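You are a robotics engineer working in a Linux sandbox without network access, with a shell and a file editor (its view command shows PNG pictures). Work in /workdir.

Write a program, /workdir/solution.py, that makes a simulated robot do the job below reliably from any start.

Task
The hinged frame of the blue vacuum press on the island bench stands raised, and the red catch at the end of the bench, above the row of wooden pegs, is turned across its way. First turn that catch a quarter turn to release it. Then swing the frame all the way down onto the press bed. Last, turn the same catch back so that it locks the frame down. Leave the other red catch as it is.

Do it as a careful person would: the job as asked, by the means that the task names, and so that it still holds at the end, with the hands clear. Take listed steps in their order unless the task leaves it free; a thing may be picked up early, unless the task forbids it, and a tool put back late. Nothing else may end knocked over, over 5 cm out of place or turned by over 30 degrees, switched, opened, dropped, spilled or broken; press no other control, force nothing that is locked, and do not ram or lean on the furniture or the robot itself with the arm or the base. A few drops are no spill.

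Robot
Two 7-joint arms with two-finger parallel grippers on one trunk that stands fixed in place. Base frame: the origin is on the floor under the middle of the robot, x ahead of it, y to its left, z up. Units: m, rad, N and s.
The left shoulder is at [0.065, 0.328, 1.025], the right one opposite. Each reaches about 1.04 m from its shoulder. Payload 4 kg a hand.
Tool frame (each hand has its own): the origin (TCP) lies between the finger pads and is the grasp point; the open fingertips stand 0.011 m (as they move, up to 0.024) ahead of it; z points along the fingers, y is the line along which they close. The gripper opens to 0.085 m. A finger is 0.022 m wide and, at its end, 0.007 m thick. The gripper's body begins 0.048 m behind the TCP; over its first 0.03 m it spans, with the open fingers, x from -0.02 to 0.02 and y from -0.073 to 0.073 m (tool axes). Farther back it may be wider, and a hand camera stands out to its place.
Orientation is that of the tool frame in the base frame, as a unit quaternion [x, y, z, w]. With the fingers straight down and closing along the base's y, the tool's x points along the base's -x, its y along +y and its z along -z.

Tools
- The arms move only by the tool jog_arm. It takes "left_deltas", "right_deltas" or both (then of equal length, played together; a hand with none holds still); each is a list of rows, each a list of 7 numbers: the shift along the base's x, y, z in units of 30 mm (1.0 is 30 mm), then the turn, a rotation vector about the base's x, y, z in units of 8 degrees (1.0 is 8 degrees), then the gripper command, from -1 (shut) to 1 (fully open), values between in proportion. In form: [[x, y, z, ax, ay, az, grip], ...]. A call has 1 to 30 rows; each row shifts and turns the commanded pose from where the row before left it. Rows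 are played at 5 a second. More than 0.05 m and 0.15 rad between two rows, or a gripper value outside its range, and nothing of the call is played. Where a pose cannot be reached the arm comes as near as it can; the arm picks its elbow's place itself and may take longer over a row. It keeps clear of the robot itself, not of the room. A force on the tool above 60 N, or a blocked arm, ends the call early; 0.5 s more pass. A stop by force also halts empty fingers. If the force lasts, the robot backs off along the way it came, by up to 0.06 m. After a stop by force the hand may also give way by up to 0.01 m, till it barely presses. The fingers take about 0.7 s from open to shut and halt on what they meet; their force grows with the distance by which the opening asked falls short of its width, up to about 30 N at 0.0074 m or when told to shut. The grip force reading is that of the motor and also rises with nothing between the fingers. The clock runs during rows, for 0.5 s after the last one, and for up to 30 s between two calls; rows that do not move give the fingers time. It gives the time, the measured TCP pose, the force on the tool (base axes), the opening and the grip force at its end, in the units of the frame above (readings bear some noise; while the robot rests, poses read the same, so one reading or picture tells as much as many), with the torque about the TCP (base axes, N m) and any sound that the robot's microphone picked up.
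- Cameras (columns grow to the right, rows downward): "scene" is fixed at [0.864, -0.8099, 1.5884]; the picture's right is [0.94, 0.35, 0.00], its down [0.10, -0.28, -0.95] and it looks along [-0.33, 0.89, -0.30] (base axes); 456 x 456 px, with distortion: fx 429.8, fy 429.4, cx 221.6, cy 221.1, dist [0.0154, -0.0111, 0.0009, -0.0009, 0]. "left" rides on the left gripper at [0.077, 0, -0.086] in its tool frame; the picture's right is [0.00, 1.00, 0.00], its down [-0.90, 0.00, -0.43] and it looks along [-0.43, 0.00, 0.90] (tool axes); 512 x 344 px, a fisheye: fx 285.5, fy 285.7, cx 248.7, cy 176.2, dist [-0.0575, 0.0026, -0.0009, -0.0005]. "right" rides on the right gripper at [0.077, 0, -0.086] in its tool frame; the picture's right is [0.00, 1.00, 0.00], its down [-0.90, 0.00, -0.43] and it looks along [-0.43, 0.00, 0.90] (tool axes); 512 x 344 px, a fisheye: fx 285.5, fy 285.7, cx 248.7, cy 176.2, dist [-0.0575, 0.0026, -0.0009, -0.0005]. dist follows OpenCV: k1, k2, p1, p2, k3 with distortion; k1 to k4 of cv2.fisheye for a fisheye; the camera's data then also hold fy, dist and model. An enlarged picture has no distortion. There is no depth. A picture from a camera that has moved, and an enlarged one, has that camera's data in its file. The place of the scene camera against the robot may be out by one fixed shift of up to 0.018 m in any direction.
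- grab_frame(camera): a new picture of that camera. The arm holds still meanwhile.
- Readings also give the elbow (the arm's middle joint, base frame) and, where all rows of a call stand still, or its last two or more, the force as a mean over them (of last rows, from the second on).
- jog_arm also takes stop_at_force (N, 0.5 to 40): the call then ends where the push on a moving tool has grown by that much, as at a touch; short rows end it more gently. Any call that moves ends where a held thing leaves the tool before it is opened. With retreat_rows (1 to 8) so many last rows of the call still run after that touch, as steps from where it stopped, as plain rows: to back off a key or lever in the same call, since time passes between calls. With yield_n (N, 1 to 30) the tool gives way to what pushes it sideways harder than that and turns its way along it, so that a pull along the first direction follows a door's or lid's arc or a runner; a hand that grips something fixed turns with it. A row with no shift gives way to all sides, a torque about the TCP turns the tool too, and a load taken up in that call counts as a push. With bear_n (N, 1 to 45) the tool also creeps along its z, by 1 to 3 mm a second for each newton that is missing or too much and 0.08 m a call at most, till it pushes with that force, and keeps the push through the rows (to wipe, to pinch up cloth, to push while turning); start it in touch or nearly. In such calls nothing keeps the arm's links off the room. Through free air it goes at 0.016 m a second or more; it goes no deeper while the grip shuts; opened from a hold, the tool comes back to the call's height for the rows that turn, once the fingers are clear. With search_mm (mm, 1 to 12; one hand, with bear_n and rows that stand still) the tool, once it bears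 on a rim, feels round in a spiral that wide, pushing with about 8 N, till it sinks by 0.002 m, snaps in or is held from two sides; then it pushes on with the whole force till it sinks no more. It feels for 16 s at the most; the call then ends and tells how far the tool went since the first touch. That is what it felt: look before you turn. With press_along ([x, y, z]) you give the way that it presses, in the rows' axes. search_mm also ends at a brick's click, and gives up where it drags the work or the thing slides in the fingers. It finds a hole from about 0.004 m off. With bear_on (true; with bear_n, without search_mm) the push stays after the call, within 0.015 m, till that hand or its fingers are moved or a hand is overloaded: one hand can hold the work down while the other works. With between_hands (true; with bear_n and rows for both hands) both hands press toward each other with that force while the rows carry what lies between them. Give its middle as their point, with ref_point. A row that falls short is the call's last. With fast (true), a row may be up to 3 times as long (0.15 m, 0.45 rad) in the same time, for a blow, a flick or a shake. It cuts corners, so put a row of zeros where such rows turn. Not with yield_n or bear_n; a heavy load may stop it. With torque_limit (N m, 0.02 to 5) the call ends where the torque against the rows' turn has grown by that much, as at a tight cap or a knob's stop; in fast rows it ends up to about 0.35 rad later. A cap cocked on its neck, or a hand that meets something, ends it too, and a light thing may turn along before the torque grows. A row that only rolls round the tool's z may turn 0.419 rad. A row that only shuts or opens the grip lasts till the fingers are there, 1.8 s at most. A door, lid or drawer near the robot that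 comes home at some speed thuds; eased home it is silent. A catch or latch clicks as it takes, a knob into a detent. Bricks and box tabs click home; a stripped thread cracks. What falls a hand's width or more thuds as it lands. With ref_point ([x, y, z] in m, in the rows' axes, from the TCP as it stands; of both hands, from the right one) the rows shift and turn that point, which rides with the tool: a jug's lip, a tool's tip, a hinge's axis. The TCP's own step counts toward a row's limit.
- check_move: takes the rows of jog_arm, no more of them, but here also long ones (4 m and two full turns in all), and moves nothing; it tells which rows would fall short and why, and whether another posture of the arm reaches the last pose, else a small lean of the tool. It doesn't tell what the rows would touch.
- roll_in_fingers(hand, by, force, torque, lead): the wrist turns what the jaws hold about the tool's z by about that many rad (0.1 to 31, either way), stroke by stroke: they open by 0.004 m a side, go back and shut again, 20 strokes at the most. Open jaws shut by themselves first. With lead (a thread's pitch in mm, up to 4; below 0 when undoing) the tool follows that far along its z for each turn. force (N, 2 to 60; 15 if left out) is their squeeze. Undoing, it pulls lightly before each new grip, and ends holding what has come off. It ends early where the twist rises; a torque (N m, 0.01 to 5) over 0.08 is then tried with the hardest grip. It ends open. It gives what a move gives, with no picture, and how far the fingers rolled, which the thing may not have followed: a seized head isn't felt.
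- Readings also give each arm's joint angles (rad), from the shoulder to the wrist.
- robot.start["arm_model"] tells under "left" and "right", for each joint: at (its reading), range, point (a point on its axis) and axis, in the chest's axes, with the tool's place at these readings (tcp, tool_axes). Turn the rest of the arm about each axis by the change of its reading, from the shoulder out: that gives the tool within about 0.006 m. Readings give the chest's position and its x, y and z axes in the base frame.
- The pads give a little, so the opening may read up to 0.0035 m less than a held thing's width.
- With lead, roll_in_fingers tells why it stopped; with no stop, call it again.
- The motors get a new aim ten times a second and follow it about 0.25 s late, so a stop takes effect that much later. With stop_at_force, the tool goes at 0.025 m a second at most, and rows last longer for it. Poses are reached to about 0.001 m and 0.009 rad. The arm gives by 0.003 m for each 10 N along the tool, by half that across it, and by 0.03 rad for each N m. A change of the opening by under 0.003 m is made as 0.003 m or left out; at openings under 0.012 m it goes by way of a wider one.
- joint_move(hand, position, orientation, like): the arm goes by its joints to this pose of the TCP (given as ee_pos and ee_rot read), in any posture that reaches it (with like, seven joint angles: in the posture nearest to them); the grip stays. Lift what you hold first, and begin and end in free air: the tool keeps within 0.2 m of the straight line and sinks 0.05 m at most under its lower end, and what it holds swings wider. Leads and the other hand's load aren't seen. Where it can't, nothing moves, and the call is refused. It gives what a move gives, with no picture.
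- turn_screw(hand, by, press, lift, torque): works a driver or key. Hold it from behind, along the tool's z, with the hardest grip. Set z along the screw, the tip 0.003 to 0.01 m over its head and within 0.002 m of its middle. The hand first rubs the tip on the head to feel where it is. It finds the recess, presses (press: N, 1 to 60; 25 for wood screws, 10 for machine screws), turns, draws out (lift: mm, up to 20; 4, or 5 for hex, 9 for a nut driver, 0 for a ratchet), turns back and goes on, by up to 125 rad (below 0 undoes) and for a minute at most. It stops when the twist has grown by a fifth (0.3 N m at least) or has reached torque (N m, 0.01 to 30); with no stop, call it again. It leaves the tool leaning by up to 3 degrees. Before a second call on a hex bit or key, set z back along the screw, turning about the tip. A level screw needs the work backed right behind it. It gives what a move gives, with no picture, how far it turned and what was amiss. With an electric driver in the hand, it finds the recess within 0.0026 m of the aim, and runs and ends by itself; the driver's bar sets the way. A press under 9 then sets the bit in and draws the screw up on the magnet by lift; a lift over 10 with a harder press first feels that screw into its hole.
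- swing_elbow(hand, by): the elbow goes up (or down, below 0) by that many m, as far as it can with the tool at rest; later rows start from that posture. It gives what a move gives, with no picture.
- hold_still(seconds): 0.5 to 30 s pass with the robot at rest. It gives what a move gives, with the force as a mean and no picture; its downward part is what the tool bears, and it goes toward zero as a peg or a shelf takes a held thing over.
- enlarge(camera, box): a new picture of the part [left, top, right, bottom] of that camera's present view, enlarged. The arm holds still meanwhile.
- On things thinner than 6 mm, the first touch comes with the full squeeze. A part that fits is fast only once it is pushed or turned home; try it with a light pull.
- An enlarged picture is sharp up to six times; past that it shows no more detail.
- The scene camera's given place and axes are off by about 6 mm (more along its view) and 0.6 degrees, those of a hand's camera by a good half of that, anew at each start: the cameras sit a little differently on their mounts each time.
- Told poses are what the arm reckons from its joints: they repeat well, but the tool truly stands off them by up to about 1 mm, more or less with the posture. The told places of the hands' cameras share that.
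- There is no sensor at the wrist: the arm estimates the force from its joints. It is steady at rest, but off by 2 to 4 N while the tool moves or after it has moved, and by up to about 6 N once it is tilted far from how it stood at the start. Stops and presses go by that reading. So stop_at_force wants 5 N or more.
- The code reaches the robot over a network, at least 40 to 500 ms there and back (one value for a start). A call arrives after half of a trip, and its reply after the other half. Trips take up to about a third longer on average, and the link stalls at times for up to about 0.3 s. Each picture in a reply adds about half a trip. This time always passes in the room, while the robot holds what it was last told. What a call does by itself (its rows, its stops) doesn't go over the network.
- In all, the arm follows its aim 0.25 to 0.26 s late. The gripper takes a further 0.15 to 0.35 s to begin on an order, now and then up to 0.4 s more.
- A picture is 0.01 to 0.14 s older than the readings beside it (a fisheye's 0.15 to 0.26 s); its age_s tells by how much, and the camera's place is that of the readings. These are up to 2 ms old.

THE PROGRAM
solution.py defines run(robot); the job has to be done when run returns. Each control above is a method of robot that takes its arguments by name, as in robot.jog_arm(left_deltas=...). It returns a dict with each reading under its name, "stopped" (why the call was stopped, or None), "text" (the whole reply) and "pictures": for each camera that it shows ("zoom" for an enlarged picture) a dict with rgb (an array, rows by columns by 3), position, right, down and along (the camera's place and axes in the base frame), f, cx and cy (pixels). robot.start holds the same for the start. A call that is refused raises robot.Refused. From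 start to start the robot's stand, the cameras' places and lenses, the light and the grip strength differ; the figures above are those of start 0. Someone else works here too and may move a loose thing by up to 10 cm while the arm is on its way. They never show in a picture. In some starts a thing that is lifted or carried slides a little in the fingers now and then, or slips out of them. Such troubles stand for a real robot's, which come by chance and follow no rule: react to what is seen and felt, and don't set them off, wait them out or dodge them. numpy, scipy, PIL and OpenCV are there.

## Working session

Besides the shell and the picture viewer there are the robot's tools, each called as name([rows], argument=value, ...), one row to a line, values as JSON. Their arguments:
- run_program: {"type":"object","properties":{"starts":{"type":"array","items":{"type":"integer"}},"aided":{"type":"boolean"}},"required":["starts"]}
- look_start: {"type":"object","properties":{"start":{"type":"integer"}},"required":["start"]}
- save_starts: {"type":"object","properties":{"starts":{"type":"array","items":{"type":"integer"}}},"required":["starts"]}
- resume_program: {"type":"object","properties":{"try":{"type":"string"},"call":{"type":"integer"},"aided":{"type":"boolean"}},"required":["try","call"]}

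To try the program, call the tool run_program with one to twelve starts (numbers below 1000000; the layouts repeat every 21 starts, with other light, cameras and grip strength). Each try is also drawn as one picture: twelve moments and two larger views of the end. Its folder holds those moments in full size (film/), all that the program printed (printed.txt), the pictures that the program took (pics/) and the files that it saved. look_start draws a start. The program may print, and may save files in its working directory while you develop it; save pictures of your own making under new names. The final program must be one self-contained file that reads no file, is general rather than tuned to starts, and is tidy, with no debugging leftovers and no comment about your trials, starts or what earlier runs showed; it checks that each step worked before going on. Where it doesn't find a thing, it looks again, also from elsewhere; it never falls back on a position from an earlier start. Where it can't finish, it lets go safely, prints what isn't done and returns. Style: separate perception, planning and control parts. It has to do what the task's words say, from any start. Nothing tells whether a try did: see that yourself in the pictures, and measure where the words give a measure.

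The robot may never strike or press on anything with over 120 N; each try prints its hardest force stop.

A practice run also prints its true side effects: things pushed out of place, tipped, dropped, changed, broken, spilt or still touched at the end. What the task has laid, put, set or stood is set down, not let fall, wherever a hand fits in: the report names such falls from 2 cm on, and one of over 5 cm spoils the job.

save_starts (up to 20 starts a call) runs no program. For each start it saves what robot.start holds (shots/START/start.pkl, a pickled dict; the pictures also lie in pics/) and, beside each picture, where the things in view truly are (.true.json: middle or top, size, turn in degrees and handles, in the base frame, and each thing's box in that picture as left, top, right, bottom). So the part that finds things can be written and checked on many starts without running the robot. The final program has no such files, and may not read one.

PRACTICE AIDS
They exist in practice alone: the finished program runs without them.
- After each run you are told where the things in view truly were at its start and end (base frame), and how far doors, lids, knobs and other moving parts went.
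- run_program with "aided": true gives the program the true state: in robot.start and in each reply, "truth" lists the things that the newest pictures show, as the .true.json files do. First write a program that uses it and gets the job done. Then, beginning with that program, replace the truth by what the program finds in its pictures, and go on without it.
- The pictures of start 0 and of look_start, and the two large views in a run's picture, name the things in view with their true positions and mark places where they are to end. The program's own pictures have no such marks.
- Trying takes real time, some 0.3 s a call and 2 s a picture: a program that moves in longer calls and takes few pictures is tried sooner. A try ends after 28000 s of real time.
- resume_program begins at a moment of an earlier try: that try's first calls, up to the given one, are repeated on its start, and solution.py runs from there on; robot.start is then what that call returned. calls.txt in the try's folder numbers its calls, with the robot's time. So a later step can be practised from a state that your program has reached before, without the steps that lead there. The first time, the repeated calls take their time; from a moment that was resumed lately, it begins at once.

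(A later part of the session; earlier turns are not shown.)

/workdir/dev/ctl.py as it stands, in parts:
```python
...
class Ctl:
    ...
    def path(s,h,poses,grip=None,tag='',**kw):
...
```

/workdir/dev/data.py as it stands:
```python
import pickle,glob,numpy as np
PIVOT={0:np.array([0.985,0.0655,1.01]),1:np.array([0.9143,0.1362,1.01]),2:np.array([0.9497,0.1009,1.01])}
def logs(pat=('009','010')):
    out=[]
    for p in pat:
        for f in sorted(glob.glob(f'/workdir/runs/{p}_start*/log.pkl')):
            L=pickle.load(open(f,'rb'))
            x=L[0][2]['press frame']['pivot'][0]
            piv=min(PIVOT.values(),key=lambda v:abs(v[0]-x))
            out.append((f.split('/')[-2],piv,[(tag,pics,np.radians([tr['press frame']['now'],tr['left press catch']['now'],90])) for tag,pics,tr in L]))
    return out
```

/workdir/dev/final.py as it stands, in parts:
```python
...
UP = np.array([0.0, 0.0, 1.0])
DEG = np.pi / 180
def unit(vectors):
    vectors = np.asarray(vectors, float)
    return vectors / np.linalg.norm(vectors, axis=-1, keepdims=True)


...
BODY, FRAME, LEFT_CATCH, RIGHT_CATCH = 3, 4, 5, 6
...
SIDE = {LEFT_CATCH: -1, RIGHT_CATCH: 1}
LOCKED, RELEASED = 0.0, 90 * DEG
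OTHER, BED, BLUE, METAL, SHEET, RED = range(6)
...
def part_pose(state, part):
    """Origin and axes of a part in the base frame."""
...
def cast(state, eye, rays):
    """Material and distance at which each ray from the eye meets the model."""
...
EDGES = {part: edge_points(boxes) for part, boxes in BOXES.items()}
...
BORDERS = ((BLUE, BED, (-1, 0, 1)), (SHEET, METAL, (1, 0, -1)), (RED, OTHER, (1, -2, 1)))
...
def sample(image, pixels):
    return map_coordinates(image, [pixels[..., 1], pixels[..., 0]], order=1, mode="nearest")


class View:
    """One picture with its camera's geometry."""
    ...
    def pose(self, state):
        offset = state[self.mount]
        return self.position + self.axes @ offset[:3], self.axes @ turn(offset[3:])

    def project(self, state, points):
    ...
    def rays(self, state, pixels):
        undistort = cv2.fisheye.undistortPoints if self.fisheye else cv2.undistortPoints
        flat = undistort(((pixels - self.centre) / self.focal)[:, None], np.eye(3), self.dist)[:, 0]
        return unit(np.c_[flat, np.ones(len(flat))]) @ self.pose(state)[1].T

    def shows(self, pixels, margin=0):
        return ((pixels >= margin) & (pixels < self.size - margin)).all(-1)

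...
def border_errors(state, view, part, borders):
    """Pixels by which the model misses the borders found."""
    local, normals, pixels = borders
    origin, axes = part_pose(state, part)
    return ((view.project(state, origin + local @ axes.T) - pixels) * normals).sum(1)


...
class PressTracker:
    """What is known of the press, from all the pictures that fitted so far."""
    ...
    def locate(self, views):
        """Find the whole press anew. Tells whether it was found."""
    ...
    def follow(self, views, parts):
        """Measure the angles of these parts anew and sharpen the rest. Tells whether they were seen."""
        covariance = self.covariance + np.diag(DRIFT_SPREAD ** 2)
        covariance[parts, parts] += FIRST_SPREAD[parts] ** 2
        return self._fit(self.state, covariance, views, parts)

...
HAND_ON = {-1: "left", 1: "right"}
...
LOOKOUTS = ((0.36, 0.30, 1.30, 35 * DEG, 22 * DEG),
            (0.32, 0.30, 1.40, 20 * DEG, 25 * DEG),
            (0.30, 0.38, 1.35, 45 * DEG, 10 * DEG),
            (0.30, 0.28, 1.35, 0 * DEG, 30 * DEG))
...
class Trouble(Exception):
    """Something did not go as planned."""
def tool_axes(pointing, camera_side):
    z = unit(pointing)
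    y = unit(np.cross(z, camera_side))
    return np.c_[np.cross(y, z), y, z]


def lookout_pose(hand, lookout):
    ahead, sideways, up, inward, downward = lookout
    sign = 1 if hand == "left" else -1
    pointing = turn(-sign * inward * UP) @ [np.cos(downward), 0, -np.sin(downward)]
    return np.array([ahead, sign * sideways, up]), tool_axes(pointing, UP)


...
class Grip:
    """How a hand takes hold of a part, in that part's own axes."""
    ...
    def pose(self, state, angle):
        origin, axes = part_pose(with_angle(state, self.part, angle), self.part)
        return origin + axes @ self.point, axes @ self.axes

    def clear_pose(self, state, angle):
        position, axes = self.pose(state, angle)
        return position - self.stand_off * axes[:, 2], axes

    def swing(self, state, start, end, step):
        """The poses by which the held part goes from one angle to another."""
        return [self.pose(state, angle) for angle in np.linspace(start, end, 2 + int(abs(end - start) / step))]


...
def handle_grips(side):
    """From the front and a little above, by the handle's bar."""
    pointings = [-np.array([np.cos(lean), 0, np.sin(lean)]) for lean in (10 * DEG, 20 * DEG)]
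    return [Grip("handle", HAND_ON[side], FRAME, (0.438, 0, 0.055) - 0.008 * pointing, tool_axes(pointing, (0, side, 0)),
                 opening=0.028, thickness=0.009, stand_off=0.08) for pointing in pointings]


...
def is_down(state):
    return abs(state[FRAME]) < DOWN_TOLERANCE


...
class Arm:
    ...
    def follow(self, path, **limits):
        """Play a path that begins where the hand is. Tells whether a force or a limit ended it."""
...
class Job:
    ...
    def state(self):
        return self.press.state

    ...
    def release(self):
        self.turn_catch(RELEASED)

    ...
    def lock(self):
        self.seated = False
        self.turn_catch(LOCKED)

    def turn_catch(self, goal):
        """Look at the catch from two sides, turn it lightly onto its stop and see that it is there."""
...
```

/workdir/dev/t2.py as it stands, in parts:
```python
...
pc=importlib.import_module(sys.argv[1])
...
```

```bash
cd /workdir && cat > dev/hreach.py <<'EOF'
import sys,pickle; sys.path.insert(0,'/workdir/dev')
import numpy as np, final as pc, lib
from data import PIVOT
st=pickle.load(open('/workdir/shots/0/start.pkl','rb'));A=lib.Arm(st,'right')
p0,M0=pc.lookout_pose('right',pc.LOOKOUTS[0]);q0,_=A.ik(p0,M0,pc.ELBOW_UP)
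for k,piv in PIVOT.items():
    s=np.r_[piv,-135*pc.DEG,np.zeros(21)]
    for lean in (0,10,20):
        pt=-np.array([np.cos(lean*pc.DEG),0,np.sin(lean*pc.DEG)])
        g=pc.Grip('h','right',pc.FRAME,(0.438,0,0.055)-0.008*pt,pc.tool_axes(pt,(0,1,0)),0,0,0.08)
        out=[]
        for th in (28,32,34,36,38,40,44):
            q,e=A.ik(*g.clear_pose(s,th*pc.DEG),q0,300);q,e2=A.ik(*g.pose(s,th*pc.DEG),q,300)
            out.append(f'{th}:{max(e,e2)*1e3:.0f}mm/q4={q[3]:.2f}')
        print(k,lean,' '.join(out))
EOF
python3 dev/hreach.py
```

```text
0 0 28:0mm/q4=1.20 32:0mm/q4=0.97 34:0mm/q4=0.82 36:0mm/q4=0.64 38:0mm/q4=0.39 40:12mm/q4=0.05 44:47mm/q4=0.05
0 10 28:0mm/q4=0.95 32:0mm/q4=0.62 34:2mm/q4=0.35 36:19mm/q4=0.05 38:37mm/q4=0.05 40:54mm/q4=0.05 44:89mm/q4=0.05
0 20 28:0mm/q4=0.60 32:25mm/q4=0.05 34:43mm/q4=0.05 36:60mm/q4=0.05 38:78mm/q4=0.05 40:96mm/q4=0.05 44:131mm/q4=0.05
1 0 28:0mm/q4=1.45 32:0mm/q4=1.23 34:0mm/q4=1.11 36:0mm/q4=0.98 38:0mm/q4=0.82 40:0mm/q4=0.63 44:18mm/q4=0.05
1 10 28:0mm/q4=1.22 32:0mm/q4=0.96 34:0mm/q4=0.80 36:0mm/q4=0.61 38:7mm/q4=0.32 40:25mm/q4=0.05 44:62mm/q4=0.05
1 20 28:0mm/q4=0.95 32:0mm/q4=0.59 34:13mm/q4=0.30 36:32mm/q4=0.05 38:50mm/q4=0.05 40:69mm/q4=0.05 44:106mm/q4=0.05
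2 0 28:0mm/q4=1.34 32:0mm/q4=1.12 34:0mm/q4=0.99 36:0mm/q4=0.84 38:0mm/q4=0.66 40:0mm/q4=0.40 44:32mm/q4=0.05
2 10 28:0mm/q4=1.10 32:0mm/q4=0.82 34:0mm/q4=0.63 36:3mm/q4=0.37 38:21mm/q4=0.05 40:39mm/q4=0.05 44:75mm/q4=0.05
2 20 28:0mm/q4=0.80 32:9mm/q4=0.35 34:27mm/q4=0.05 36:45mm/q4=0.05 38:63mm/q4=0.05 40:82mm/q4=0.05 44:118mm/q4=0.05
```

```bash
cd /workdir && python3 - <<'EOF'
s=open('dev/final.py').read()
a='for lean in (10 * DEG, 20 * DEG)]';assert s.count(a)==1
s=s.replace(a,'for lean in (10 * DEG, 0.0)]')
s=s.replace('"""From the front and a little above, by the handle\'s bar."""','"""From the front, by the handle\'s bar: a little from above, or level for more reach."""')
open('dev/final.py','w').write(s)
open('dev/fault3_tail.py','w').write('''

MOST_STEPS = 5
_choose = Job.choose
def _choose1(self, grips, goal, viewpoints=()):
    if grips[0].name == 'handle':
        grips = grips[::-1]
    grip, arm = _choose(self, grips, goal, viewpoints)
    print('grip', grip.name, [g is grip for g in grips])
    return grip, arm
Job.choose = _choose1
_hold = Job.check_hold
def _hold1(self, grip):
    if grip.name == 'catch' and is_down(self.state):
        raise Trouble('injected miss')
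    _hold(self, grip)
Job.check_hold = _hold1
_next = next_step
def next_step(state, catch, seated):
    step = _next(state, catch, seated); print('state', (state[4:7] / DEG).round(1), seated, '->', step); return step
''')
EOF
cat dev/final.py dev/fault3_tail.py > solution.py && python3 -c "import solution"
```

```text
(no output)
```

run_program(starts=[0,1,2], aided=true)

```text
start 0: the program ran to its end; ended at 192 s after 106 calls; force stops 0; side effects: none; picture: runs/015_start0/film.png
truly, at the start (base frame, m): left press catch middle [0.515, -0.02, 1.05], turned to 0.0 degrees (shut 0.0, open 90.0); press frame middle [0.914, -0.006, 1.211], turned to 60.0 degrees (shut 0.0, open 80.0); vacuum pump switch middle [0.576, -0.174, 0.943], turned to -0.0 degrees (shut 0.0, open 50.0)
truly, at the end (base frame, m): left press catch middle [0.506, -0.02, 1.05], turned to 90.0 degrees (shut 0.0, open 90.0); press frame middle [0.827, -0.093, 1.023], turned to -0.0 degrees (shut 0.0, open 80.0); vacuum pump switch middle [0.576, -0.174, 0.943], turned to -0.0 degrees (shut 0.0, open 50.0)
truly, parts that move: left press catch turns from 0 (shut) to 90 (open) degrees: 0 at the start, 0 to 90 on the way, 90 at the end; press frame turns from 0 (shut) to 80 (open) degrees: 60 at the start, -0 to 60 on the way, -0 at the end; vacuum pump switch turns from 0 (shut) to 50 (open) degrees: -0 at the start, -0 to -0 on the way, -0 at the end; cauls drawer slides from 0 (shut) to 238 (open) mm: 0 at the start, 0 to 0 on the way, 0 at the end; right press catch turns from 0 (shut) to 90 (open) degrees: 90 at the start, 90 to 90 on the way, 90 at the end; press vent valve turns from 0 (shut) to 90 (open) degrees: -0 at the start, -0 to -0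 on the way, -0 at the end
state [59.8  0.7 92.4] False -> release
grip catch [True, False]
state [59.6 91.  91.7] False -> lower
grip rail [True, False, False]
state [32.  90.9 90.6] False -> seat
grip handle [True, False]
state [-0.1 90.6 90.1] True -> lock
grip catch [True, False]
Step 'lock' failed: injected miss.
state [-0.1 91.  89.7] False -> seat
grip handle [True, False]
state [-0.1 90.5 89.3] True -> lock
Stopped: too many steps failed. Not done or not confirmed: locking the frame.

start 1: the program ran to its end; ended at 184 s after 106 calls; force stops 0; side effects: none; picture: runs/015_start1/film.png
truly, at the start (base frame, m): left press catch middle [0.445, 0.05, 1.05], turned to 0.0 degrees (shut 0.0, open 90.0); press frame middle [0.843, 0.065, 1.211], turned to 60.0 degrees (shut 0.0, open 80.0); vacuum pump switch middle [0.505, -0.103, 0.943], turned to -0.0 degrees (shut 0.0, open 50.0); press vent valve middle [0.735, -0.385, 0.95], turned to -0.0 degrees (shut 0.0, open 90.0)
truly, at the end (base frame, m): left press catch middle [0.435, 0.05, 1.05], turned to 90.0 degrees (shut 0.0, open 90.0); press frame middle [0.756, -0.022, 1.023], turned to -0.0 degrees (shut 0.0, open 80.0); vacuum pump switch middle [0.505, -0.103, 0.943], turned to -0.0 degrees (shut 0.0, open 50.0)
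truly, parts that move: left press catch turns from 0 (shut) to 90 (open) degrees: 0 at the start, 0 to 90 on the way, 90 at the end; press frame turns from 0 (shut) to 80 (open) degrees: 60 at the start, -0 to 60 on the way, -0 at the end; vacuum pump switch turns from 0 (shut) to 50 (open) degrees: -0 at the start, -0 to -0 on the way, -0 at the end; press vent valve turns from 0 (shut) to 90 (open) degrees: -0 at the start, -0 to -0 on the way, -0 at the end; cauls drawer slides from 0 (shut) to 238 (open) mm: 0 at the start, 0 to 0 on the way, 0 at the end; right press catch turns from 0 (shut) to 90 (open) degrees: 90 at the start, 90 to 90 on the way, 90 at the end
state [59.7  0.5 89.4] False -> release
grip catch [True, False]
state [59.6 89.8 89. ] False -> lower
grip rail [True, False, False]
state [32.3 90.2 89.2] False -> seat
grip handle [True, False]
state [ 0.  90.8 88.4] True -> lock
grip catch [True, False]
Step 'lock' failed: injected miss.
state [-0.1 90.4 88.3] False -> seat
grip handle [True, False]
state [-0.1 90.3 88.1] True -> lock
Stopped: too many steps failed. Not done or not confirmed: locking the frame.

start 2: the program ran to its end; ended at 215 s after 106 calls; force stops 0; side effects: none; picture: runs/015_start2/film.png
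truly, at the start (base frame, m): left press catch middle [0.48, 0.015, 1.05], turned to 0.0 degrees (shut 0.0, open 90.0); press frame middle [0.878, 0.03, 1.211], turned to 60.0 degrees (shut 0.0, open 80.0); vacuum pump switch middle [0.541, -0.138, 0.943], turned to -0.0 degrees (shut 0.0, open 50.0); press vent valve middle [0.77, -0.42, 0.95], turned to -0.0 degrees (shut 0.0, open 90.0)
truly, at the end (base frame, m): left press catch middle [0.47, 0.015, 1.05], turned to 90.0 degrees (shut 0.0, open 90.0); press frame middle [0.791, -0.057, 1.023], turned to -0.0 degrees (shut 0.0, open 80.0); vacuum pump switch middle [0.541, -0.138, 0.943], turned to -0.0 degrees (shut 0.0, open 50.0)
truly, parts that move: left press catch turns from 0 (shut) to 90 (open) degrees: 0 at the start, 0 to 90 on the way, 90 at the end; press frame turns from 0 (shut) to 80 (open) degrees: 60 at the start, -0 to 60 on the way, -0 at the end; vacuum pump switch turns from 0 (shut) to 50 (open) degrees: -0 at the start, -0 to -0 on the way, -0 at the end; press vent valve turns from 0 (shut) to 90 (open) degrees: -0 at the start, -0 to -0 on the way, -0 at the end; cauls drawer slides from 0 (shut) to 238 (open) mm: 0 at the start, 0 to 0 on the way, 0 at the end; right press catch turns from 0 (shut) to 90 (open) degrees: 90 at the start, 90 to 90 on the way, 90 at the end
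state [59.4 -0.2 86.1] False -> release
grip catch [True, False]
state [59.4 90.2 86.7] False -> lower
grip rail [True, False, False]
state [32.1 90.6 87.4] False -> seat
grip handle [True, False]
state [-0.  90.2 87.5] True -> lock
grip catch [True, False]
Step 'lock' failed: injected miss.
state [-0.  90.4 87.4] False -> seat
grip handle [True, False]
state [ 0.  89.6 87.5] True -> lock
Stopped: too many steps failed. Not done or not confirmed: locking the frame.
```

```bash
cd /workdir && cp dev/final.py solution.py && sed -n 1,345p solution.py
```

```text
"""Release the catch of a vacuum press, swing its frame down and lock it with that catch.

A box model of the press is fitted to the pictures of all three cameras. From the angles
seen, the planner picks the next step; the arms carry it out under force limits, and the
press is looked at again before anything else is done.
"""
import itertools
from collections import Counter, namedtuple
from contextlib import contextmanager
from dataclasses import dataclass

import cv2
import numpy as np
from scipy.ndimage import map_coordinates
from scipy.spatial.transform import Rotation
from scipy.special import expit

UP = np.array([0.0, 0.0, 1.0])
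DEG = np.pi / 180


def unit(vectors):
    vectors = np.asarray(vectors, float)
    return vectors / np.linalg.norm(vectors, axis=-1, keepdims=True)


def turn(vector):
    return Rotation.from_rotvec(vector).as_matrix()


# --------------------------------------------------------------------------------------
# Model of the press
#
# The body's origin is the middle of the hinge; x points to the front, z up. A state
# vector holds that origin, one angle for each part (the body's is its heading) and how
# far each camera sits off its stated mount.
# --------------------------------------------------------------------------------------

ORIGIN = slice(0, 3)
BODY, FRAME, LEFT_CATCH, RIGHT_CATCH = 3, 4, 5, 6
MOUNT = {"left": slice(7, 13), "right": slice(13, 19), "scene": slice(19, 25)}
SIDE = {LEFT_CATCH: -1, RIGHT_CATCH: 1}
LOCKED, RELEASED = 0.0, 90 * DEG

OTHER, BED, BLUE, METAL, SHEET, RED = range(6)
CATCH_AXIS = np.array([0.3926, 0.278, 0.0])
CATCH_HEIGHT = 0.043
CATCH_BOXES = [(RED, (-0.0114, -0.0089, 0.0288), (0.0423, 0.0089, 0.0342)),
               (RED, (-0.0213, -0.0046, 0.0342), (0.0213, 0.0046, 0.0566))]
BOXES = {
    BODY: [(BLUE, (0.0, -0.258, -0.11), (0.441, 0.258, -0.008)),
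           (BED, (0.022, -0.24, -0.0074), (0.4226, 0.24, -0.0064))],
    FRAME: [(METAL, (0.0, -0.26, 0.0), (0.436, -0.226, 0.0256)),
            (METAL, (0.0, 0.226, 0.0), (0.436, 0.26, 0.0256)),
            (METAL, (0.0, -0.226, 0.0), (0.036, 0.226, 0.0256)),
            (METAL, (0.408, -0.226, 0.0), (0.436, 0.226, 0.0256)),
            (SHEET, (0.036, -0.226, 0.0196), (0.408, 0.226, 0.0231))],
    LEFT_CATCH: CATCH_BOXES,
    RIGHT_CATCH: CATCH_BOXES,
}


def part_pose(state, part):
    """Origin and axes of a part in the base frame."""
    origin, axes = state[ORIGIN], turn(UP * state[BODY])
    if part == FRAME:
        return origin, axes @ turn([0, -state[FRAME], 0])
    if part in SIDE:
        side = SIDE[part]
        return origin + axes @ (CATCH_AXIS * [1, side, 1]), axes @ turn(UP * side * (state[part] - RELEASED))
    return origin, axes


def with_angle(state, part, angle):
    state = state.copy()
    state[part] = angle
    return state


def cast(state, eye, rays):
    """Material and distance at which each ray from the eye meets the model."""
    material, depth = np.full(len(rays), OTHER), np.full(len(rays), np.inf)
    for part, boxes in BOXES.items():
        origin, axes = part_pose(state, part)
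        start, slope = (eye - origin) @ axes, 1 / (axes.T @ rays.T + 1e-12)
        for kind, low, high in boxes:
            a, b = (low - start)[:, None] * slope, (high - start)[:, None] * slope
            enter, leave = np.minimum(a, b).max(0), np.maximum(a, b).min(0)
            hit = (0 < enter) & (enter < leave) & (enter < depth)
            material[hit], depth[hit] = kind, enter[hit]
    return material, depth


def edge_points(boxes):
    """Points spread along the edges of the boxes, and each edge's direction."""
    points, directions = [], []
    for kind, low, high in boxes:
        size = np.subtract(high, low)
        for axis, corner in itertools.product(range(3), itertools.product((0.0, 1.0), repeat=2)):
            count = round(size[axis] / (0.006 if kind == RED else 0.012))
            points += [low + size * np.insert(corner, axis, (i + 0.5) / count) for i in range(count)]
            directions += [np.eye(3)[axis]] * count
    return np.array(points), np.array(directions)


EDGES = {part: edge_points(boxes) for part, boxes in BOXES.items()}

# --------------------------------------------------------------------------------------
# Perception
# --------------------------------------------------------------------------------------

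# Colour borders that are measured: inner material, outer material, and the mix of
# log red, green and blue that is higher on the inner side in any light.
BORDERS = ((BLUE, BED, (-1, 0, 1)), (SHEET, METAL, (1, 0, -1)), (RED, OTHER, (1, -2, 1)))
ANGLES = {FRAME: np.arange(0, 90, 2) * DEG,
          LEFT_CATCH: np.arange(-15, 110, 5) * DEG,
          RIGHT_CATCH: np.arange(-15, 110, 5) * DEG}
HAND_MOUNT_SPREAD = [0.0025, 0.0025, 0.005] + [0.3 * DEG] * 3
SCENE_MOUNT_SPREAD = [0.006, 0.006, 0.014] + [0.5 * DEG] * 3
FIRST_SPREAD = np.array([0.02] * 3 + [5 * DEG] * 4 + HAND_MOUNT_SPREAD * 2 + SCENE_MOUNT_SPREAD)
DRIFT_SPREAD = np.array([0.0007] * 3 + [0.1 * DEG] * 4 + [0.0] * 18)
EDGE_NOISE = 1.5

# A fitted state, and for each part how many border points it meets of those sought.
Fit = namedtuple("Fit", "state covariance met sought")


def likeness(log_rgb):
    """For each material, a picture of how much each pixel looks like it (0 to 1)."""
    red, green, blue = log_rgb.transpose(2, 0, 1)
    warmth = red - blue
    is_red = expit((red - 2 * green + blue - 0.25) / 0.05) * expit((red - green - 0.35) / 0.05)
    grey = expit((0.33 - warmth) / 0.04) * expit((warmth + 0.2) / 0.04) * (1 - is_red)
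    return np.stack([1 - is_red,
                     grey * expit((green - np.log(85)) / 0.1),
                     expit((-0.16 - warmth) / 0.04),
                     grey * expit((green - np.log(40)) / 0.1),
                     expit((warmth - 0.31) / 0.04) * (1 - is_red),
                     is_red])


def sample(image, pixels):
    return map_coordinates(image, [pixels[..., 1], pixels[..., 0]], order=1, mode="nearest")


class View:
    """One picture with its camera's geometry."""

    def __init__(self, camera, picture):
        self.mount = MOUNT[camera]
        self.position = np.array(picture["position"], float)
        axes = np.transpose([picture[name] for name in ("right", "down", "along")])
        self.axes = Rotation.from_matrix(axes).as_matrix()
        self.focal = np.array([picture["f"], picture.get("fy", picture["f"])])
        self.centre = np.array([picture["cx"], picture["cy"]])
        self.fisheye = picture.get("model") == "fisheye"
        self.dist = np.array(picture.get("dist", np.zeros(5)), float)
        self.rgb = cv2.GaussianBlur(np.asarray(picture["rgb"], np.float32), (0, 0), 0.7)
        self.size = np.array(self.rgb.shape[1::-1])
        self.log_rgb = np.log(self.rgb + 4)
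        self.like = likeness(self.log_rgb)
        usual = self.like.mean((1, 2), keepdims=True).clip(0.02, 0.7)
        self.evidence = np.log((0.1 + 0.8 * self.like) / (usual * self.like + (1 - usual) * (1 - self.like)))
        self.evidence[OTHER] = 0

    def pose(self, state):
        offset = state[self.mount]
        return self.position + self.axes @ offset[:3], self.axes @ turn(offset[3:])

    def project(self, state, points):
        eye, axes = self.pose(state)
        local = (points - eye) @ axes
        flat = local[:, :2] / np.maximum(local[:, 2:], 1e-4)
        radius = np.linalg.norm(flat, axis=1, keepdims=True) + 1e-12
        if self.fisheye:
            angle = np.arctan(radius)
            flat = flat / radius * angle * np.polyval([*self.dist[::-1], 1], angle ** 2)
        else:
            k1, k2, p1, p2, k3 = self.dist
            bent = flat * (np.polyval([k3, k2, k1, 1], radius ** 2) + 2 * flat @ [[p2], [p1]]) + radius ** 2 * [p2, p1]
            flat = np.where(radius < 1, bent, flat)
        return flat * self.focal + self.centre

    def rays(self, state, pixels):
        undistort = cv2.fisheye.undistortPoints if self.fisheye else cv2.undistortPoints
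        flat = undistort(((pixels - self.centre) / self.focal)[:, None], np.eye(3), self.dist)[:, 0]
        return unit(np.c_[flat, np.ones(len(flat))]) @ self.pose(state)[1].T

    def shows(self, pixels, margin=0):
        return ((pixels >= margin) & (pixels < self.size - margin)).all(-1)

    def grid(self, state, part):
        """Pixels at which to compare the model: close round a catch, else the whole picture."""
        low, high = np.zeros(2), self.size - 1
        if part in SIDE:
            corners = part_pose(state, part)[0] + list(itertools.product((-0.05, 0.05), (-0.05, 0.05), (0.02, 0.065)))
            pixels = self.project(state, corners)
            low, high = pixels.min(0).clip(low, high), pixels.max(0).clip(low, high)
        steps = np.linspace(low, high, 50).round().astype(int)
        return np.array(list(itertools.product(np.unique(steps[:, 0]), np.unique(steps[:, 1]))))

    def red_spots(self):
        _, _, stats, centres = cv2.connectedComponentsWithStats((self.like[RED] > 0.5).astype(np.uint8))
        areas = stats[1:, cv2.CC_STAT_AREA]
        return [centres[1 + i] for i in np.argsort(-areas)[:10] if areas[i] >= 15]


def best_match(states, views, part):
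    """The state whose colours agree best with the views."""
    scores = np.zeros(len(states))
    for view in views:
        pixels = view.grid(states[0], part)
        eye, rays = view.pose(states[0])[0], view.rays(states[0], pixels)
        scores += [view.evidence[cast(state, eye, rays)[0], pixels[:, 1], pixels[:, 0]].sum() for state in states]
    return states[scores.argmax()]


def scan_angles(state, views, parts):
    """The state with each of these parts at the angle that looks most like the views."""
    for part in parts:
        state = best_match([with_angle(state, part, angle) for angle in ANGLES[part]], views, part)
    return state


def red_things(state, views):
    """Points near the robot at which two views both show something red."""
    sights = [[(view.pose(state)[0], view.rays(state, spot[None])[0]) for spot in view.red_spots()] for view in views]
    points = []
    for first, second in itertools.combinations(sights, 2):
        for (eye_a, ray_a), (eye_b, ray_b) in itertools.product(first, second):
            ranges = np.linalg.lstsq(np.c_[ray_a, -ray_b], eye_b - eye_a, rcond=None)[0]
            a, b = eye_a + ranges[0] * ray_a, eye_b + ranges[1] * ray_b
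            point = (a + b) / 2
            if (ranges.min() > 0.1 and np.linalg.norm(a - b) < 0.03 and np.linalg.norm(point - UP) < 1.3
                    and all(np.linalg.norm(point - known) > 0.015 for known in points)):
                points.append(point)
    return points


def search(views):
    """A rough state from nothing: each red thing is tried as either catch, at every heading."""
    blank = np.zeros(len(FIRST_SPREAD))
    states = []
    for point, catch, heading in itertools.product(red_things(blank, views), SIDE, np.arange(-180, 180, 4) * DEG):
        state = with_angle(blank, BODY, heading)
        state[ORIGIN] = point - part_pose(state, catch)[0] - CATCH_HEIGHT * UP
        states += [with_angle(state, FRAME, angle * DEG) for angle in (0, 30, 60)]
    return best_match(states, views, BODY) if states else None


def find_borders(state, view, part, reach):
    """Look for a part's colour borders within `reach` pixels of where the model has them.

    Gives the model points, the borders' normals and the pixels found, and the number sought.
    """
    origin, axes = part_pose(state, part)
    local, directions = EDGES[part]
    eye, points = view.pose(state)[0], origin + local @ axes.T
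    pixels = view.project(state, points)
    unhidden = cast(state, eye, unit(points - eye))[1] > np.linalg.norm(points - eye, axis=1) - 0.001
    visible = view.shows(pixels, 6) & unhidden
    found, sought = [(np.zeros((0, 3)), np.zeros((0, 2)), np.zeros((0, 2)))], 0
    if not visible.any():
        return found[0], sought
    ahead = view.project(state, points + 0.0005 * directions @ axes.T)
    local, pixels, normals = local[visible], pixels[visible], unit((ahead - pixels)[visible] + 1e-12) @ [[0, 1], [-1, 0]]
    beside = np.transpose([cast(state, eye, view.rays(state, pixels + normals * step))[0] for step in (-3, -0.3, 0.3, 3)])
    if part in SIDE:
        beside[beside != RED] = OTHER
    steps = np.arange(-reach, reach + 0.1, 0.25)
    for inner, outer, contrast in BORDERS:
        pattern = np.array([inner, inner, outer, outer])
        way = 1 * (beside == pattern).all(1) - (beside == pattern[::-1]).all(1)
        if not way.any():
            continue
        outward = (normals * way[:, None])[way != 0, None]
        line = pixels[way != 0, None] + outward * steps[:, None]
        inside, outside, shade = line - 2.5 * outward, line + 2.5 * outward, view.log_rgb @ contrast
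        plausible = (sample(view.like[inner], inside) > 0.3) & (sample(shade, inside) - sample(shade, outside) > 0.15)
        change = [sample(plane, line + outward) - sample(plane, line - outward) for plane in view.rgb.transpose(2, 0, 1)]
        strength = np.pad(plausible * np.linalg.norm(change, axis=0), ((0, 0), (1, 1)))
        rows, best = np.arange(len(line)), strength[:, 1:-1].argmax(1)
        peak = np.minimum(strength[rows, best], strength[rows, best + 2]) > 8
        found.append((local[way != 0][peak], outward[peak, 0], line[rows, best][peak]))
        sought += len(line)
    return [np.concatenate(column) for column in zip(*found)], sought


def border_errors(state, view, part, borders):
    """Pixels by which the model misses the borders found."""
    local, normals, pixels = borders
    origin, axes = part_pose(state, part)
    return ((view.project(state, origin + local @ axes.T) - pixels) * normals).sum(1)


def refine(prior, covariance, views):
    """Fit the model to the borders in the views (an iterated, robust Kalman update)."""
    state, firmness = prior, np.linalg.inv(covariance)
    for reach in (12, 8, 5, 3, 3):
        sights = [(view, part, *find_borders(state, view, part, reach)) for view in views for part in BOXES]

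        def errors(at):
            return np.concatenate([border_errors(at, view, part, borders) for view, part, borders, _ in sights])

        error = errors(state)
        slope = np.transpose([(errors(state + nudge) - error) / 1e-5 for nudge in 1e-5 * np.eye(len(state))])
        for _ in range(3):
            weighted = slope.T / (EDGE_NOISE ** 2 * (1 + (3 * error / reach) ** 2))
            information = firmness + weighted @ slope
            state = state - np.linalg.solve(information, weighted @ error + firmness @ (state - prior))
            error = errors(state)
    fit = Fit(state, np.linalg.inv(information), Counter(), Counter())
    for view, part, borders, sought in sights:
        fit.met[part] += (abs(border_errors(state, view, part, borders)) < 2).sum()
        fit.sought[part] += sought
    return fit


class PressTracker:
    """What is known of the press, from all the pictures that fitted so far."""

    def __init__(self):
        self.state = self.covariance = None

    def locate(self, views):
        """Find the whole press anew. Tells whether it was found."""
        guess = search(views)
        if guess is None:
            return False
        covariance = np.diag(FIRST_SPREAD ** 2)
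        guess = refine(scan_angles(guess, views, ANGLES), covariance, views).state
        return self._fit(guess, covariance, views, ANGLES)

    def follow(self, views, parts):
        """Measure the angles of these parts anew and sharpen the rest. Tells whether they were seen."""
        covariance = self.covariance + np.diag(DRIFT_SPREAD ** 2)
        covariance[parts, parts] += FIRST_SPREAD[parts] ** 2
        return self._fit(self.state, covariance, views, parts)

    def _fit(self, guess, covariance, views, parts):
        fits = [refine(state, covariance, views) for state in (guess, scan_angles(guess, views, parts))]
        fits = [fit for fit in fits if all(fit.met[part] >= max(10, 0.4 * fit.sought[part]) for part in parts)]
        if fits:
            self.state, self.covariance, _, _ = max(fits, key=lambda fit: sum(fit.met.values()))
        return bool(fits)
```

```bash
cd /workdir && sed -n '345,$p' dev/final.py; awk 'length>120{print FILENAME": "FNR": "length}' dev/final.py
```

```text
        return bool(fits)


# --------------------------------------------------------------------------------------
# Planning
#
# A pose is the tool's position and the matrix of its axes.
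# --------------------------------------------------------------------------------------

HAND_ON = {-1: "left", 1: "right"}
CATCH_TOLERANCE = 5 * DEG
DOWN_TOLERANCE = 2 * DEG
HANDOVER = 32 * DEG                     # the handle takes over from the side rail here
OVER_THE_CATCH = (8 * DEG, 50 * DEG)    # between these angles the frame leaves no room for a hand

# Places to look from: ahead, sideways and up, then the tool's angles inward and downward.
LOOKOUTS = ((0.36, 0.30, 1.30, 35 * DEG, 22 * DEG),
            (0.32, 0.30, 1.40, 20 * DEG, 25 * DEG),
            (0.30, 0.38, 1.35, 45 * DEG, 10 * DEG),
            (0.30, 0.28, 1.35, 0 * DEG, 30 * DEG))
ELBOW_UP = [0.2, -0.6, 0.3, 1.9, -0.4, 1.0, 0.7]


class Trouble(Exception):
    """Something did not go as planned."""


def tool_axes(pointing, camera_side):
    z = unit(pointing)
    y = unit(np.cross(z, camera_side))
    return np.c_[np.cross(y, z), y, z]


def lookout_pose(hand, lookout):
    ahead, sideways, up, inward, downward = lookout
    sign = 1 if hand == "left" else -1
    pointing = turn(-sign * inward * UP) @ [np.cos(downward), 0, -np.sin(downward)]
    return np.array([ahead, sign * sideways, up]), tool_axes(pointing, UP)


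@dataclass
class Grip:
    """How a hand takes hold of a part, in that part's own axes."""

    name: str
    hand: str
    part: int
    point: tuple
    axes: np.ndarray
    opening: float
    thickness: float
    stand_off: float

    def pose(self, state, angle):
        origin, axes = part_pose(with_angle(state, self.part, angle), self.part)
        return origin + axes @ self.point, axes @ self.axes

    def clear_pose(self, state, angle):
        position, axes = self.pose(state, angle)
        return position - self.stand_off * axes[:, 2], axes

    def swing(self, state, start, end, step):
        """The poses by which the held part goes from one angle to another."""
        return [self.pose(state, angle) for angle in np.linspace(start, end, 2 + int(abs(end - start) / step))]


def catch_grips(catch):
    """From above, by the wing."""
    return [Grip("catch", HAND_ON[SIDE[catch]], catch, (0, 0, 0.062), tool_axes(-UP, (way, 0, 0)),
                 opening=0.05, thickness=0.010, stand_off=0.06) for way in (1, -1)]


def rail_grips(side):
    """From the side, by a rail: the handle of a raised frame is too far away."""
    return [Grip("rail", HAND_ON[side], FRAME, (radius, side * 0.256, 0.011), tool_axes((-0.1, -side, 0), (-1, 0, 0)),
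                 opening=0.085, thickness=0.029, stand_off=0.07) for radius in (0.33, 0.28, 0.38)]


def handle_grips(side):
    """From the front, by the handle's bar: a little from above, or level for more reach."""
    pointings = [-np.array([np.cos(lean), 0, np.sin(lean)]) for lean in (10 * DEG, 0.0)]
    return [Grip("handle", HAND_ON[side], FRAME, (0.438, 0, 0.055) - 0.008 * pointing, tool_axes(pointing, (0, side, 0)),
                 opening=0.028, thickness=0.009, stand_off=0.08) for pointing in pointings]


def route(grip, state, goal, viewpoints=()):
    """The whole way of one step, coarsely, for checking that it is in reach."""
    start = state[grip.part]
    return [*(grip.clear_pose(state, angle) for angle in (*viewpoints, start)), *grip.swing(state, start, goal, 8 * DEG),
            grip.clear_pose(state, goal), lookout_pose(grip.hand, LOOKOUTS[0])]


def catch_across(state):
    """The catch that is turned across the frame's way."""
    catch = min(SIDE, key=lambda part: state[part])
    if state[catch] > (LOCKED + RELEASED) / 2:
        raise Trouble("neither catch is turned across the frame's way")
    return catch


def is_down(state):
    return abs(state[FRAME]) < DOWN_TOLERANCE


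def is_at(state, catch, angle):
    return abs(state[catch] - angle) < CATCH_TOLERANCE


def next_step(state, catch, seated):
    """What to do next, or None when the job is done. `seated`: the frame was felt to meet the bed."""
    if is_down(state) and is_at(state, catch, LOCKED):
        return None
    if is_down(state) and seated:
        return "lock"
    if is_at(state, catch, RELEASED):
        return "lower" if state[FRAME] > HANDOVER + 5 * DEG else "seat"
    if OVER_THE_CATCH[0] < state[FRAME] < OVER_THE_CATCH[1]:
        raise Trouble("the catch is not released and the frame hangs over it")
    return "release"


def steps_left(state, catch):
    steps = ["releasing the catch", "swinging the frame down", "locking the frame"]
    if catch is None:
        return steps
    return steps[2 if is_down(state) else 1 if is_at(state, catch, RELEASED) else 0:]


# --------------------------------------------------------------------------------------
# Control
# --------------------------------------------------------------------------------------

CAMERAS = ("left", "right", "scene")
ROW_SHIFT, ROW_TURN = 0.025, 0.1
ROWS_PER_CALL = 30
FULL_OPENING = 0.085
TOUCH_FORCE, SEAT_FORCE, SWING_FORCE, CATCH_TORQUE = 10, 15, 25, 1.0
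MOST_STEPS = 12


class Arm:
    def __init__(self, robot, hand):
        self.robot, self.hand = robot, hand
        self.reading = robot.start
        self.jaws = 1.0
        self.lookout = None
        self.at_work = False

    def pose(self):
        return (np.array(self.reading[f"{self.hand}_ee_pos"]),
                Rotation.from_quat(self.reading[f"{self.hand}_ee_rot"]).as_matrix())

    def opening(self):
        return self.reading[f"{self.hand}_opening"]

    def reaches(self, path):
        rows = self._rows([self.pose(), *path], np.inf, np.inf)
        return "fall short" not in self.robot.check_move(**{f"{self.hand}_deltas": rows})["text"]

    def set_jaws(self, opening):
        self.jaws = 2 * opening / FULL_OPENING - 1
        self._jog([[0.0] * 6 + [self.jaws]] * 2)

    def follow(self, path, **limits):
        """Play a path that begins where the hand is. Tells whether a force or a limit ended it."""
        self.at_work, self.lookout = True, None
        rows = self._rows(path, ROW_SHIFT, ROW_TURN)
        for first in range(0, len(rows), ROWS_PER_CALL):
            self._jog(rows[first:first + ROWS_PER_CALL], **limits)
            if self.reading["stopped"]:
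                return True
            if "out of reach" in self.reading["text"]:
                raise Trouble(f"the {self.hand} arm fell short")
        return False

    def move_to(self, pose, **limits):
        if self.follow([self.pose(), pose], **limits):
            raise Trouble(f"the {self.hand} hand met something on its way")

    def back_off(self, distance):
        position, axes = self.pose()
        self.move_to((position - distance * axes[:, 2], axes))

    def park(self, lookout):
        """Go to a lookout: straight away from the press, then by the joints into a known posture."""
        if lookout == self.lookout:
            return
        position, axes = lookout_pose(self.hand, lookout)
        if self.at_work:
            self.move_to((position, axes))
        self.reading = self.robot.joint_move(hand=self.hand, position=position.tolist(), like=ELBOW_UP,
                                             orientation=Rotation.from_matrix(axes).as_quat().tolist())
        if self.reading["stopped"]:
            raise Trouble(f"the {self.hand} arm was stopped on its way to a lookout")
        self.at_work, self.lookout = False, lookout

    def _rows(self, path, most_shift, most_turn):
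        rows = []
        for (position, axes), (next_position, next_axes) in zip(path, path[1:]):
            shift, twist = next_position - position, Rotation.from_matrix(next_axes @ axes.T).as_rotvec()
            count = 1 + int(max(np.linalg.norm(shift) / most_shift, np.linalg.norm(twist) / most_turn))
            rows += [np.r_[shift / count / 0.03, twist / count / (8 * DEG), self.jaws].tolist()] * count
        return rows

    def _jog(self, rows, **limits):
        self.reading = self.robot.jog_arm(**{f"{self.hand}_deltas": rows}, **limits)


class Job:
    def __init__(self, robot):
        self.robot = robot
        self.arms = {hand: Arm(robot, hand) for hand in HAND_ON.values()}
        self.press = PressTracker()
        self.catch = None
        self.seated = False

    @property
    def state(self):
        return self.press.state

    def do(self):
        self.survey()
        self.catch = catch_across(self.state)
        steps = {"release": self.release, "lower": self.lower, "seat": self.seat, "lock": self.lock}
        for taken in itertools.count():
            step = next_step(self.state, self.catch, self.seated)
            if step is None:
                return
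            if taken == MOST_STEPS:
                raise Trouble("too many steps failed")
            try:
                steps[step]()
            except Trouble as trouble:
                print(f"Step '{step}' failed: {trouble}.")
            self.survey()

    def release(self):
        self.turn_catch(RELEASED)

    def lower(self):
        """Bring the frame by its rail down to where the other hand reaches the handle."""
        grip, arm = self.choose(rail_grips(SIDE[self.catch]), HANDOVER)
        self.inspect(grip, [self.state[FRAME]], CAMERAS)
        with self.holding(grip):
            if arm.follow(grip.swing(self.state, self.state[FRAME], HANDOVER, 1.1 * DEG), stop_at_force=SWING_FORCE):
                raise Trouble("the frame resisted")

    def seat(self):
        """Bring the frame down by its handle, the last bit slowly, until it bears on the bed."""
        grip, arm = self.choose(handle_grips(-SIDE[self.catch]), 0.0)
        self.inspect(grip, [self.state[FRAME]], CAMERAS)
        start, slow = self.state[FRAME], min(self.state[FRAME], 3 * DEG)
        with self.holding(grip):
            if arm.follow(grip.swing(self.state, start, slow, 1.1 * DEG), stop_at_force=SWING_FORCE):
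                raise Trouble("the frame resisted")
            bears = arm.follow(grip.swing(self.state, slow, -3 * DEG, 0.21 * DEG), stop_at_force=SEAT_FORCE)
            height = arm.pose()[0][2] - grip.pose(self.state, 0.0)[0][2]
            self.seated = bears and abs(height) < 0.007
            if not self.seated:
                raise Trouble("the frame was not felt to meet the bed")

    def lock(self):
        self.seated = False
        self.turn_catch(LOCKED)

    def turn_catch(self, goal):
        """Look at the catch from two sides, turn it lightly onto its stop and see that it is there."""
        grip, arm = self.choose(catch_grips(self.catch), goal, viewpoints=[goal])
        self.inspect(grip, [goal, self.state[self.catch]], [grip.hand])
        start = self.state[self.catch]
        end = goal + np.copysign(0.5 * DEG, goal - start)
        with self.holding(grip):
            arm.follow(grip.swing(self.state, start, end, 3.3 * DEG), torque_limit=CATCH_TORQUE)
        seen = self.press.follow(self.take_views([grip.hand]), [self.catch])
        if seen and not is_at(self.state, self.catch, goal):
            raise Trouble("the catch did not turn all the way")

    def choose(self, grips, goal, viewpoints=()):
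        """The first grip whose whole way is in reach, and its arm with the jaws made ready."""
        for grip in grips:
            arm = self.arms[grip.hand]
            arm.park(LOOKOUTS[0])
            if arm.reaches(route(grip, self.state, goal, viewpoints)):
                arm.set_jaws(grip.opening)
                return grip, arm
        raise Trouble(f"the {grips[0].name} is out of reach")

    @contextmanager
    def holding(self, grip):
        """Take hold of a part; whatever happens then, let go of it and back off."""
        arm, angle = self.arms[grip.hand], self.state[grip.part]
        arm.move_to(grip.clear_pose(self.state, angle))
        try:
            arm.move_to(grip.pose(self.state, angle), stop_at_force=TOUCH_FORCE)
            arm.set_jaws(0.0)
            self.check_hold(grip)
            yield
            self.check_hold(grip)
        finally:
            arm.set_jaws(grip.opening)
            arm.back_off(grip.stand_off)

    def check_hold(self, grip):
        if abs(self.arms[grip.hand].opening() - grip.thickness) > 0.004:
            raise Trouble(f"the jaws are not on the {grip.name}")

    def inspect(self, grip, viewpoints, cameras):
        """Look at a part with the hand just clear of it, at each of these angles."""
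        seen = False
        for angle in viewpoints:
            self.arms[grip.hand].move_to(grip.clear_pose(self.state, angle))
            seen |= self.press.follow(self.take_views(cameras), [grip.part])
        if not seen:
            raise Trouble(f"the {grip.name} is not seen where it was")

    def survey(self):
        """Draw both hands back and measure the press, from other places too if need be."""
        for lookout in LOOKOUTS:
            for arm in self.arms.values():
                arm.park(lookout)
            views = self.take_views(CAMERAS)
            followed = self.catch is not None and self.press.follow(views, [FRAME, self.catch])
            if followed or self.press.locate(views):
                return
        raise Trouble("the press was not found")

    def take_views(self, cameras):
        self.robot.hold_still(seconds=0.5)
        return [View(camera, self.robot.grab_frame(camera=camera)["pictures"][camera]) for camera in cameras]


def run(robot):
    job = Job(robot)
    try:
        job.do()
    except (Trouble, robot.Refused) as trouble:
        print(f"Stopped: {trouble}. Not done or not confirmed: {', '.join(steps_left(job.state, job.catch))}.")
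    else:
        print("Done: the frame is down and locked by its catch.")
dev/final.py: 266: 121
dev/final.py: 267: 122
dev/final.py: 280: 121
dev/final.py: 426: 121
dev/final.py: 433: 121
```

```bash
cd /workdir && cp dev/final.py dev/final_before.py && python3 - <<'EOF'
s=open('dev/final.py').read()
def rep(a,b):
    global s
    assert s.count(a)==1,(a,s.count(a))
    s=s.replace(a,b)
a=s.index('def find_borders(');b=s.index('def border_errors(')
s=s[:a]+'''def visible_edges(state, view, part):
    """A part's edge points that the view should show: in the part's axes, as pixels, and their normals."""
    origin, axes = part_pose(state, part)
    local, directions = EDGES[part]
    eye, points = view.pose(state)[0], origin + local @ axes.T
    pixels = view.project(state, points)
    tangents = view.project(state, points + 0.0005 * directions @ axes.T) - pixels
    unhidden = cast(state, eye, unit(points - eye))[1] > np.linalg.norm(points - eye, axis=1) - 0.001
    visible = view.shows(pixels, margin=6) & unhidden
    return local[visible], pixels[visible], unit(tangents[visible] + 1e-12) @ [[0, 1], [-1, 0]]


def sharpest_steps(view, pixels, outward, reach, inner, contrast):
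    """Along each outward normal, the pixel where the inner material ends, and whether there is one."""
    outward = outward[:, None]
    line = pixels[:, None] + outward * np.arange(-reach, reach + 0.1, 0.25)[:, None]
    inside, outside, shade = line - 2.5 * outward, line + 2.5 * outward, view.log_rgb @ contrast
    plausible = (sample(view.like[inner], inside) > 0.3) & (sample(shade, inside) - sample(shade, outside) > 0.15)
    change = [sample(plane, line + outward) - sample(plane, line - outward) for plane in view.rgb.transpose(2, 0, 1)]
    strength = np.pad(plausible * np.linalg.norm(change, axis=0), ((0, 0), (1, 1)))
    rows, best = np.arange(len(line)), strength[:, 1:-1].argmax(1)
    return line[rows, best], np.minimum(strength[rows, best], strength[rows, best + 2]) > 8


def find_borders(state, view, part, reach):
    """Look for a part's colour borders within `reach` pixels of where the model has them.

    Gives the model points, the borders' normals and the pixels found, and the number sought.
    """
    local, pixels, normals = visible_edges(state, view, part)
    if not len(local):
        return (local, normals, pixels), 0
    eye = view.pose(state)[0]
    beside = np.transpose([cast(state, eye, view.rays(state, pixels + normals * step))[0]
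                           for step in (-3, -0.3, 0.3, 3)])
    if part in SIDE:
        beside[beside != RED] = OTHER
    found, sought = [], 0
    for inner, outer, contrast in BORDERS:
        pattern = np.array([inner, inner, outer, outer])
        forward, backward = (beside == pattern).all(1), (beside == pattern[::-1]).all(1)
        border = forward | backward
        outward = np.where(forward[:, None], normals, -normals)[border]
        steps, clear = sharpest_steps(view, pixels[border], outward, reach, inner, contrast)
        found.append((local[border][clear], outward[clear], steps[clear]))
        sought += border.sum()
    return [np.concatenate(column) for column in zip(*found)], sought


'''+s[b:]
rep('''    def shows(self, pixels, margin=0):''','''    def shows(self, pixels, margin):''')
rep('''    return [Grip("handle", HAND_ON[side], FRAME, (0.438, 0, 0.055) - 0.008 * pointing, tool_axes(pointing, (0, side, 0)),
                 opening=0.028, thickness=0.009, stand_off=0.08) for pointing in pointings]''',
'''    return [Grip("handle", HAND_ON[side], FRAME, HANDLE_BAR - 0.008 * pointing, tool_axes(pointing, (0, side, 0)),
                 opening=0.028, thickness=0.009, stand_off=0.08) for pointing in pointings]''')
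rep('''CATCH_AXIS = np''','''HANDLE_BAR = np.array([0.438, 0.0, 0.055])
CATCH_AXIS = np''')
rep('''    return [*(grip.clear_pose(state, angle) for angle in (*viewpoints, start)), *grip.swing(state, start, goal, 8 * DEG),
            grip.clear_pose(state, goal), lookout_pose(grip.hand, LOOKOUTS[0])]''',
'''    way_in = [grip.clear_pose(state, angle) for angle in (*viewpoints, start)]
    way_out = [grip.clear_pose(state, goal), lookout_pose(grip.hand, LOOKOUTS[0])]
    return way_in + grip.swing(state, start, goal, 8 * DEG) + way_out''')
rep('''    point: tuple
''','''    point: np.ndarray
''')
rep('''catch, (0, 0, 0.062), tool_axes''','''catch, 0.062 * UP, tool_axes''')
rep('''    return [Grip("rail", HAND_ON[side], FRAME, (radius, side * 0.256, 0.011), tool_axes((-0.1, -side, 0), (-1, 0, 0)),
''','''    axes = tool_axes((-0.1, -side, 0), (-1, 0, 0))
    return [Grip("rail", HAND_ON[side], FRAME, np.array([radius, side * 0.256, 0.011]), axes,
''')
rep('''# far each camera sits off its stated mount.
''','''# far each camera sits off its stated mount. A box is a material and two opposite corners.
''')
rep('''    def release(self):
        self.turn_catch(RELEASED)''','''    def release(self):
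        """Turn the catch out of the frame's way."""
        self.turn_catch(RELEASED)''')
rep('''    def lock(self):
        self.seated = False''','''    def lock(self):
        """Turn the catch over the frame. Should that fail, the frame is seated anew first."""
        self.seated = False''')
rep('''class Arm:
    def __init__''','''class Arm:
    """One arm and its gripper."""

    def __init__''')
rep('''class Job:
    def __init__''','''class Job:
    """The steps of the job, each followed by a fresh look at the press."""

    def __init__''')
open('dev/final.py','w').write(s)
EOF
awk 'length>120{print FILENAME": "FNR": "length}' dev/final.py
python3 dev/t2.py final 009 | sed 's/[0-9.]*s K/K/' > tmp/a.txt & python3 dev/t2.py final_before 009 | sed 's/[0-9.]*s K/K/' > tmp/b.txt; wait; cmp tmp/a.txt tmp/b.txt && echo same; wc -l tmp/a.txt
cat > dev/stress.py <<'EOF'
import sys; sys.path.insert(0,'/workdir/dev')
import numpy as np, cv2, final as pc
from data import logs
rng=np.random.default_rng(int(sys.argv[1]))
PARTS={'survey':None,'hover90':[5],'hover0':[5],'released':[5],'prerail':[4],'half':[4,5],'closed':[4,5],'closed90':[5],'locked':[5],'end':[4,5]}
L=logs()
for name,piv,seq in L:
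    pert={c:(np.exp(rng.uniform(-.3,.25))*np.exp(rng.choice([-1,1])*0.05*np.array([1,0,-1])+rng.normal(0,.015,3)),rng.uniform(.3,1.0),rng.uniform(0,5)) for c in pc.CAMERAS}
    T=pc.PressTracker();fails=[];worst=np.zeros(3)
    for tag,pics,ang in seq:
        if tag not in PARTS: continue
        views=[]
        for c,p in pics.items():
            g,b,n=pert[c];im=cv2.GaussianBlur(np.asarray(p['rgb'],np.float32),(0,0),b)*g
            views.append(pc.View(c,dict(p,rgb=(im+rng.normal(0,n,im.shape)).clip(0,255).astype(np.uint8))))
        ok=T.locate(views) if T.state is None else T.follow(views,PARTS[tag])
        if not ok: fails.append(tag)
        if T.state is None: break
        if ok and tag not in('survey','hover90'):
            tru=np.r_[piv,-135*pc.DEG,ang];s=T.state
            worst=np.maximum(worst,[np.linalg.norm(pc.part_pose(s,5)[0]-pc.part_pose(tru,5)[0])*1e3,abs(s[4]-tru[4])/pc.DEG*(4 in PARTS[tag]),abs(s[5]-tru[5])/pc.DEG])
    print(name,'fails',fails,'worst mm/frame/catch',worst.round(1))
black=[pc.View(c,dict(p,rgb=np.zeros_like(p['rgb']))) for c,p in L[0][2][0][1].items()]
print('black',pc.PressTracker().locate(black),T.follow(black,[4,5]))
EOF
python3 dev/stress.py 1 > tmp/s1.txt 2>&1 & python3 dev/stress.py 2 > tmp/s2.txt 2>&1; wait; cat tmp/s1.txt tmp/s2.txt
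```

```text
same
58 tmp/a.txt
009_start3 fails [] worst mm/frame/catch [1.3 0.4 1.1]
009_start4 fails [] worst mm/frame/catch [1.5 0.7 0.5]
009_start5 fails [] worst mm/frame/catch [2.2 0.5 1.2]
010_start10 fails [] worst mm/frame/catch [1.6 0.4 0.8]
010_start11 fails [] worst mm/frame/catch [1.4 0.4 0.6]
010_start6 fails [] worst mm/frame/catch [2.6 0.2 2.6]
010_start7 fails [] worst mm/frame/catch [1.  0.4 0.7]
010_start8 fails [] worst mm/frame/catch [1.6 0.4 0.3]
010_start9 fails [] worst mm/frame/catch [1.8 0.2 0.8]
black False False
009_start3 fails [] worst mm/frame/catch [1.4 0.4 1.2]
009_start4 fails [] worst mm/frame/catch [1.4 0.7 0.6]
009_start5 fails [] worst mm/frame/catch [2.3 0.5 0.8]
010_start10 fails [] worst mm/frame/catch [1.5 0.4 0.5]
010_start11 fails [] worst mm/frame/catch [1.2 0.4 0.8]
010_start6 fails [] worst mm/frame/catch [2.  0.2 1.2]
010_start7 fails [] worst mm/frame/catch [0.9 0.5 0.7]
010_start8 fails [] worst mm/frame/catch [1.7 0.4 0.4]
010_start9 fails [] worst mm/frame/catch [1.8 0.3 1.1]
black False False
```

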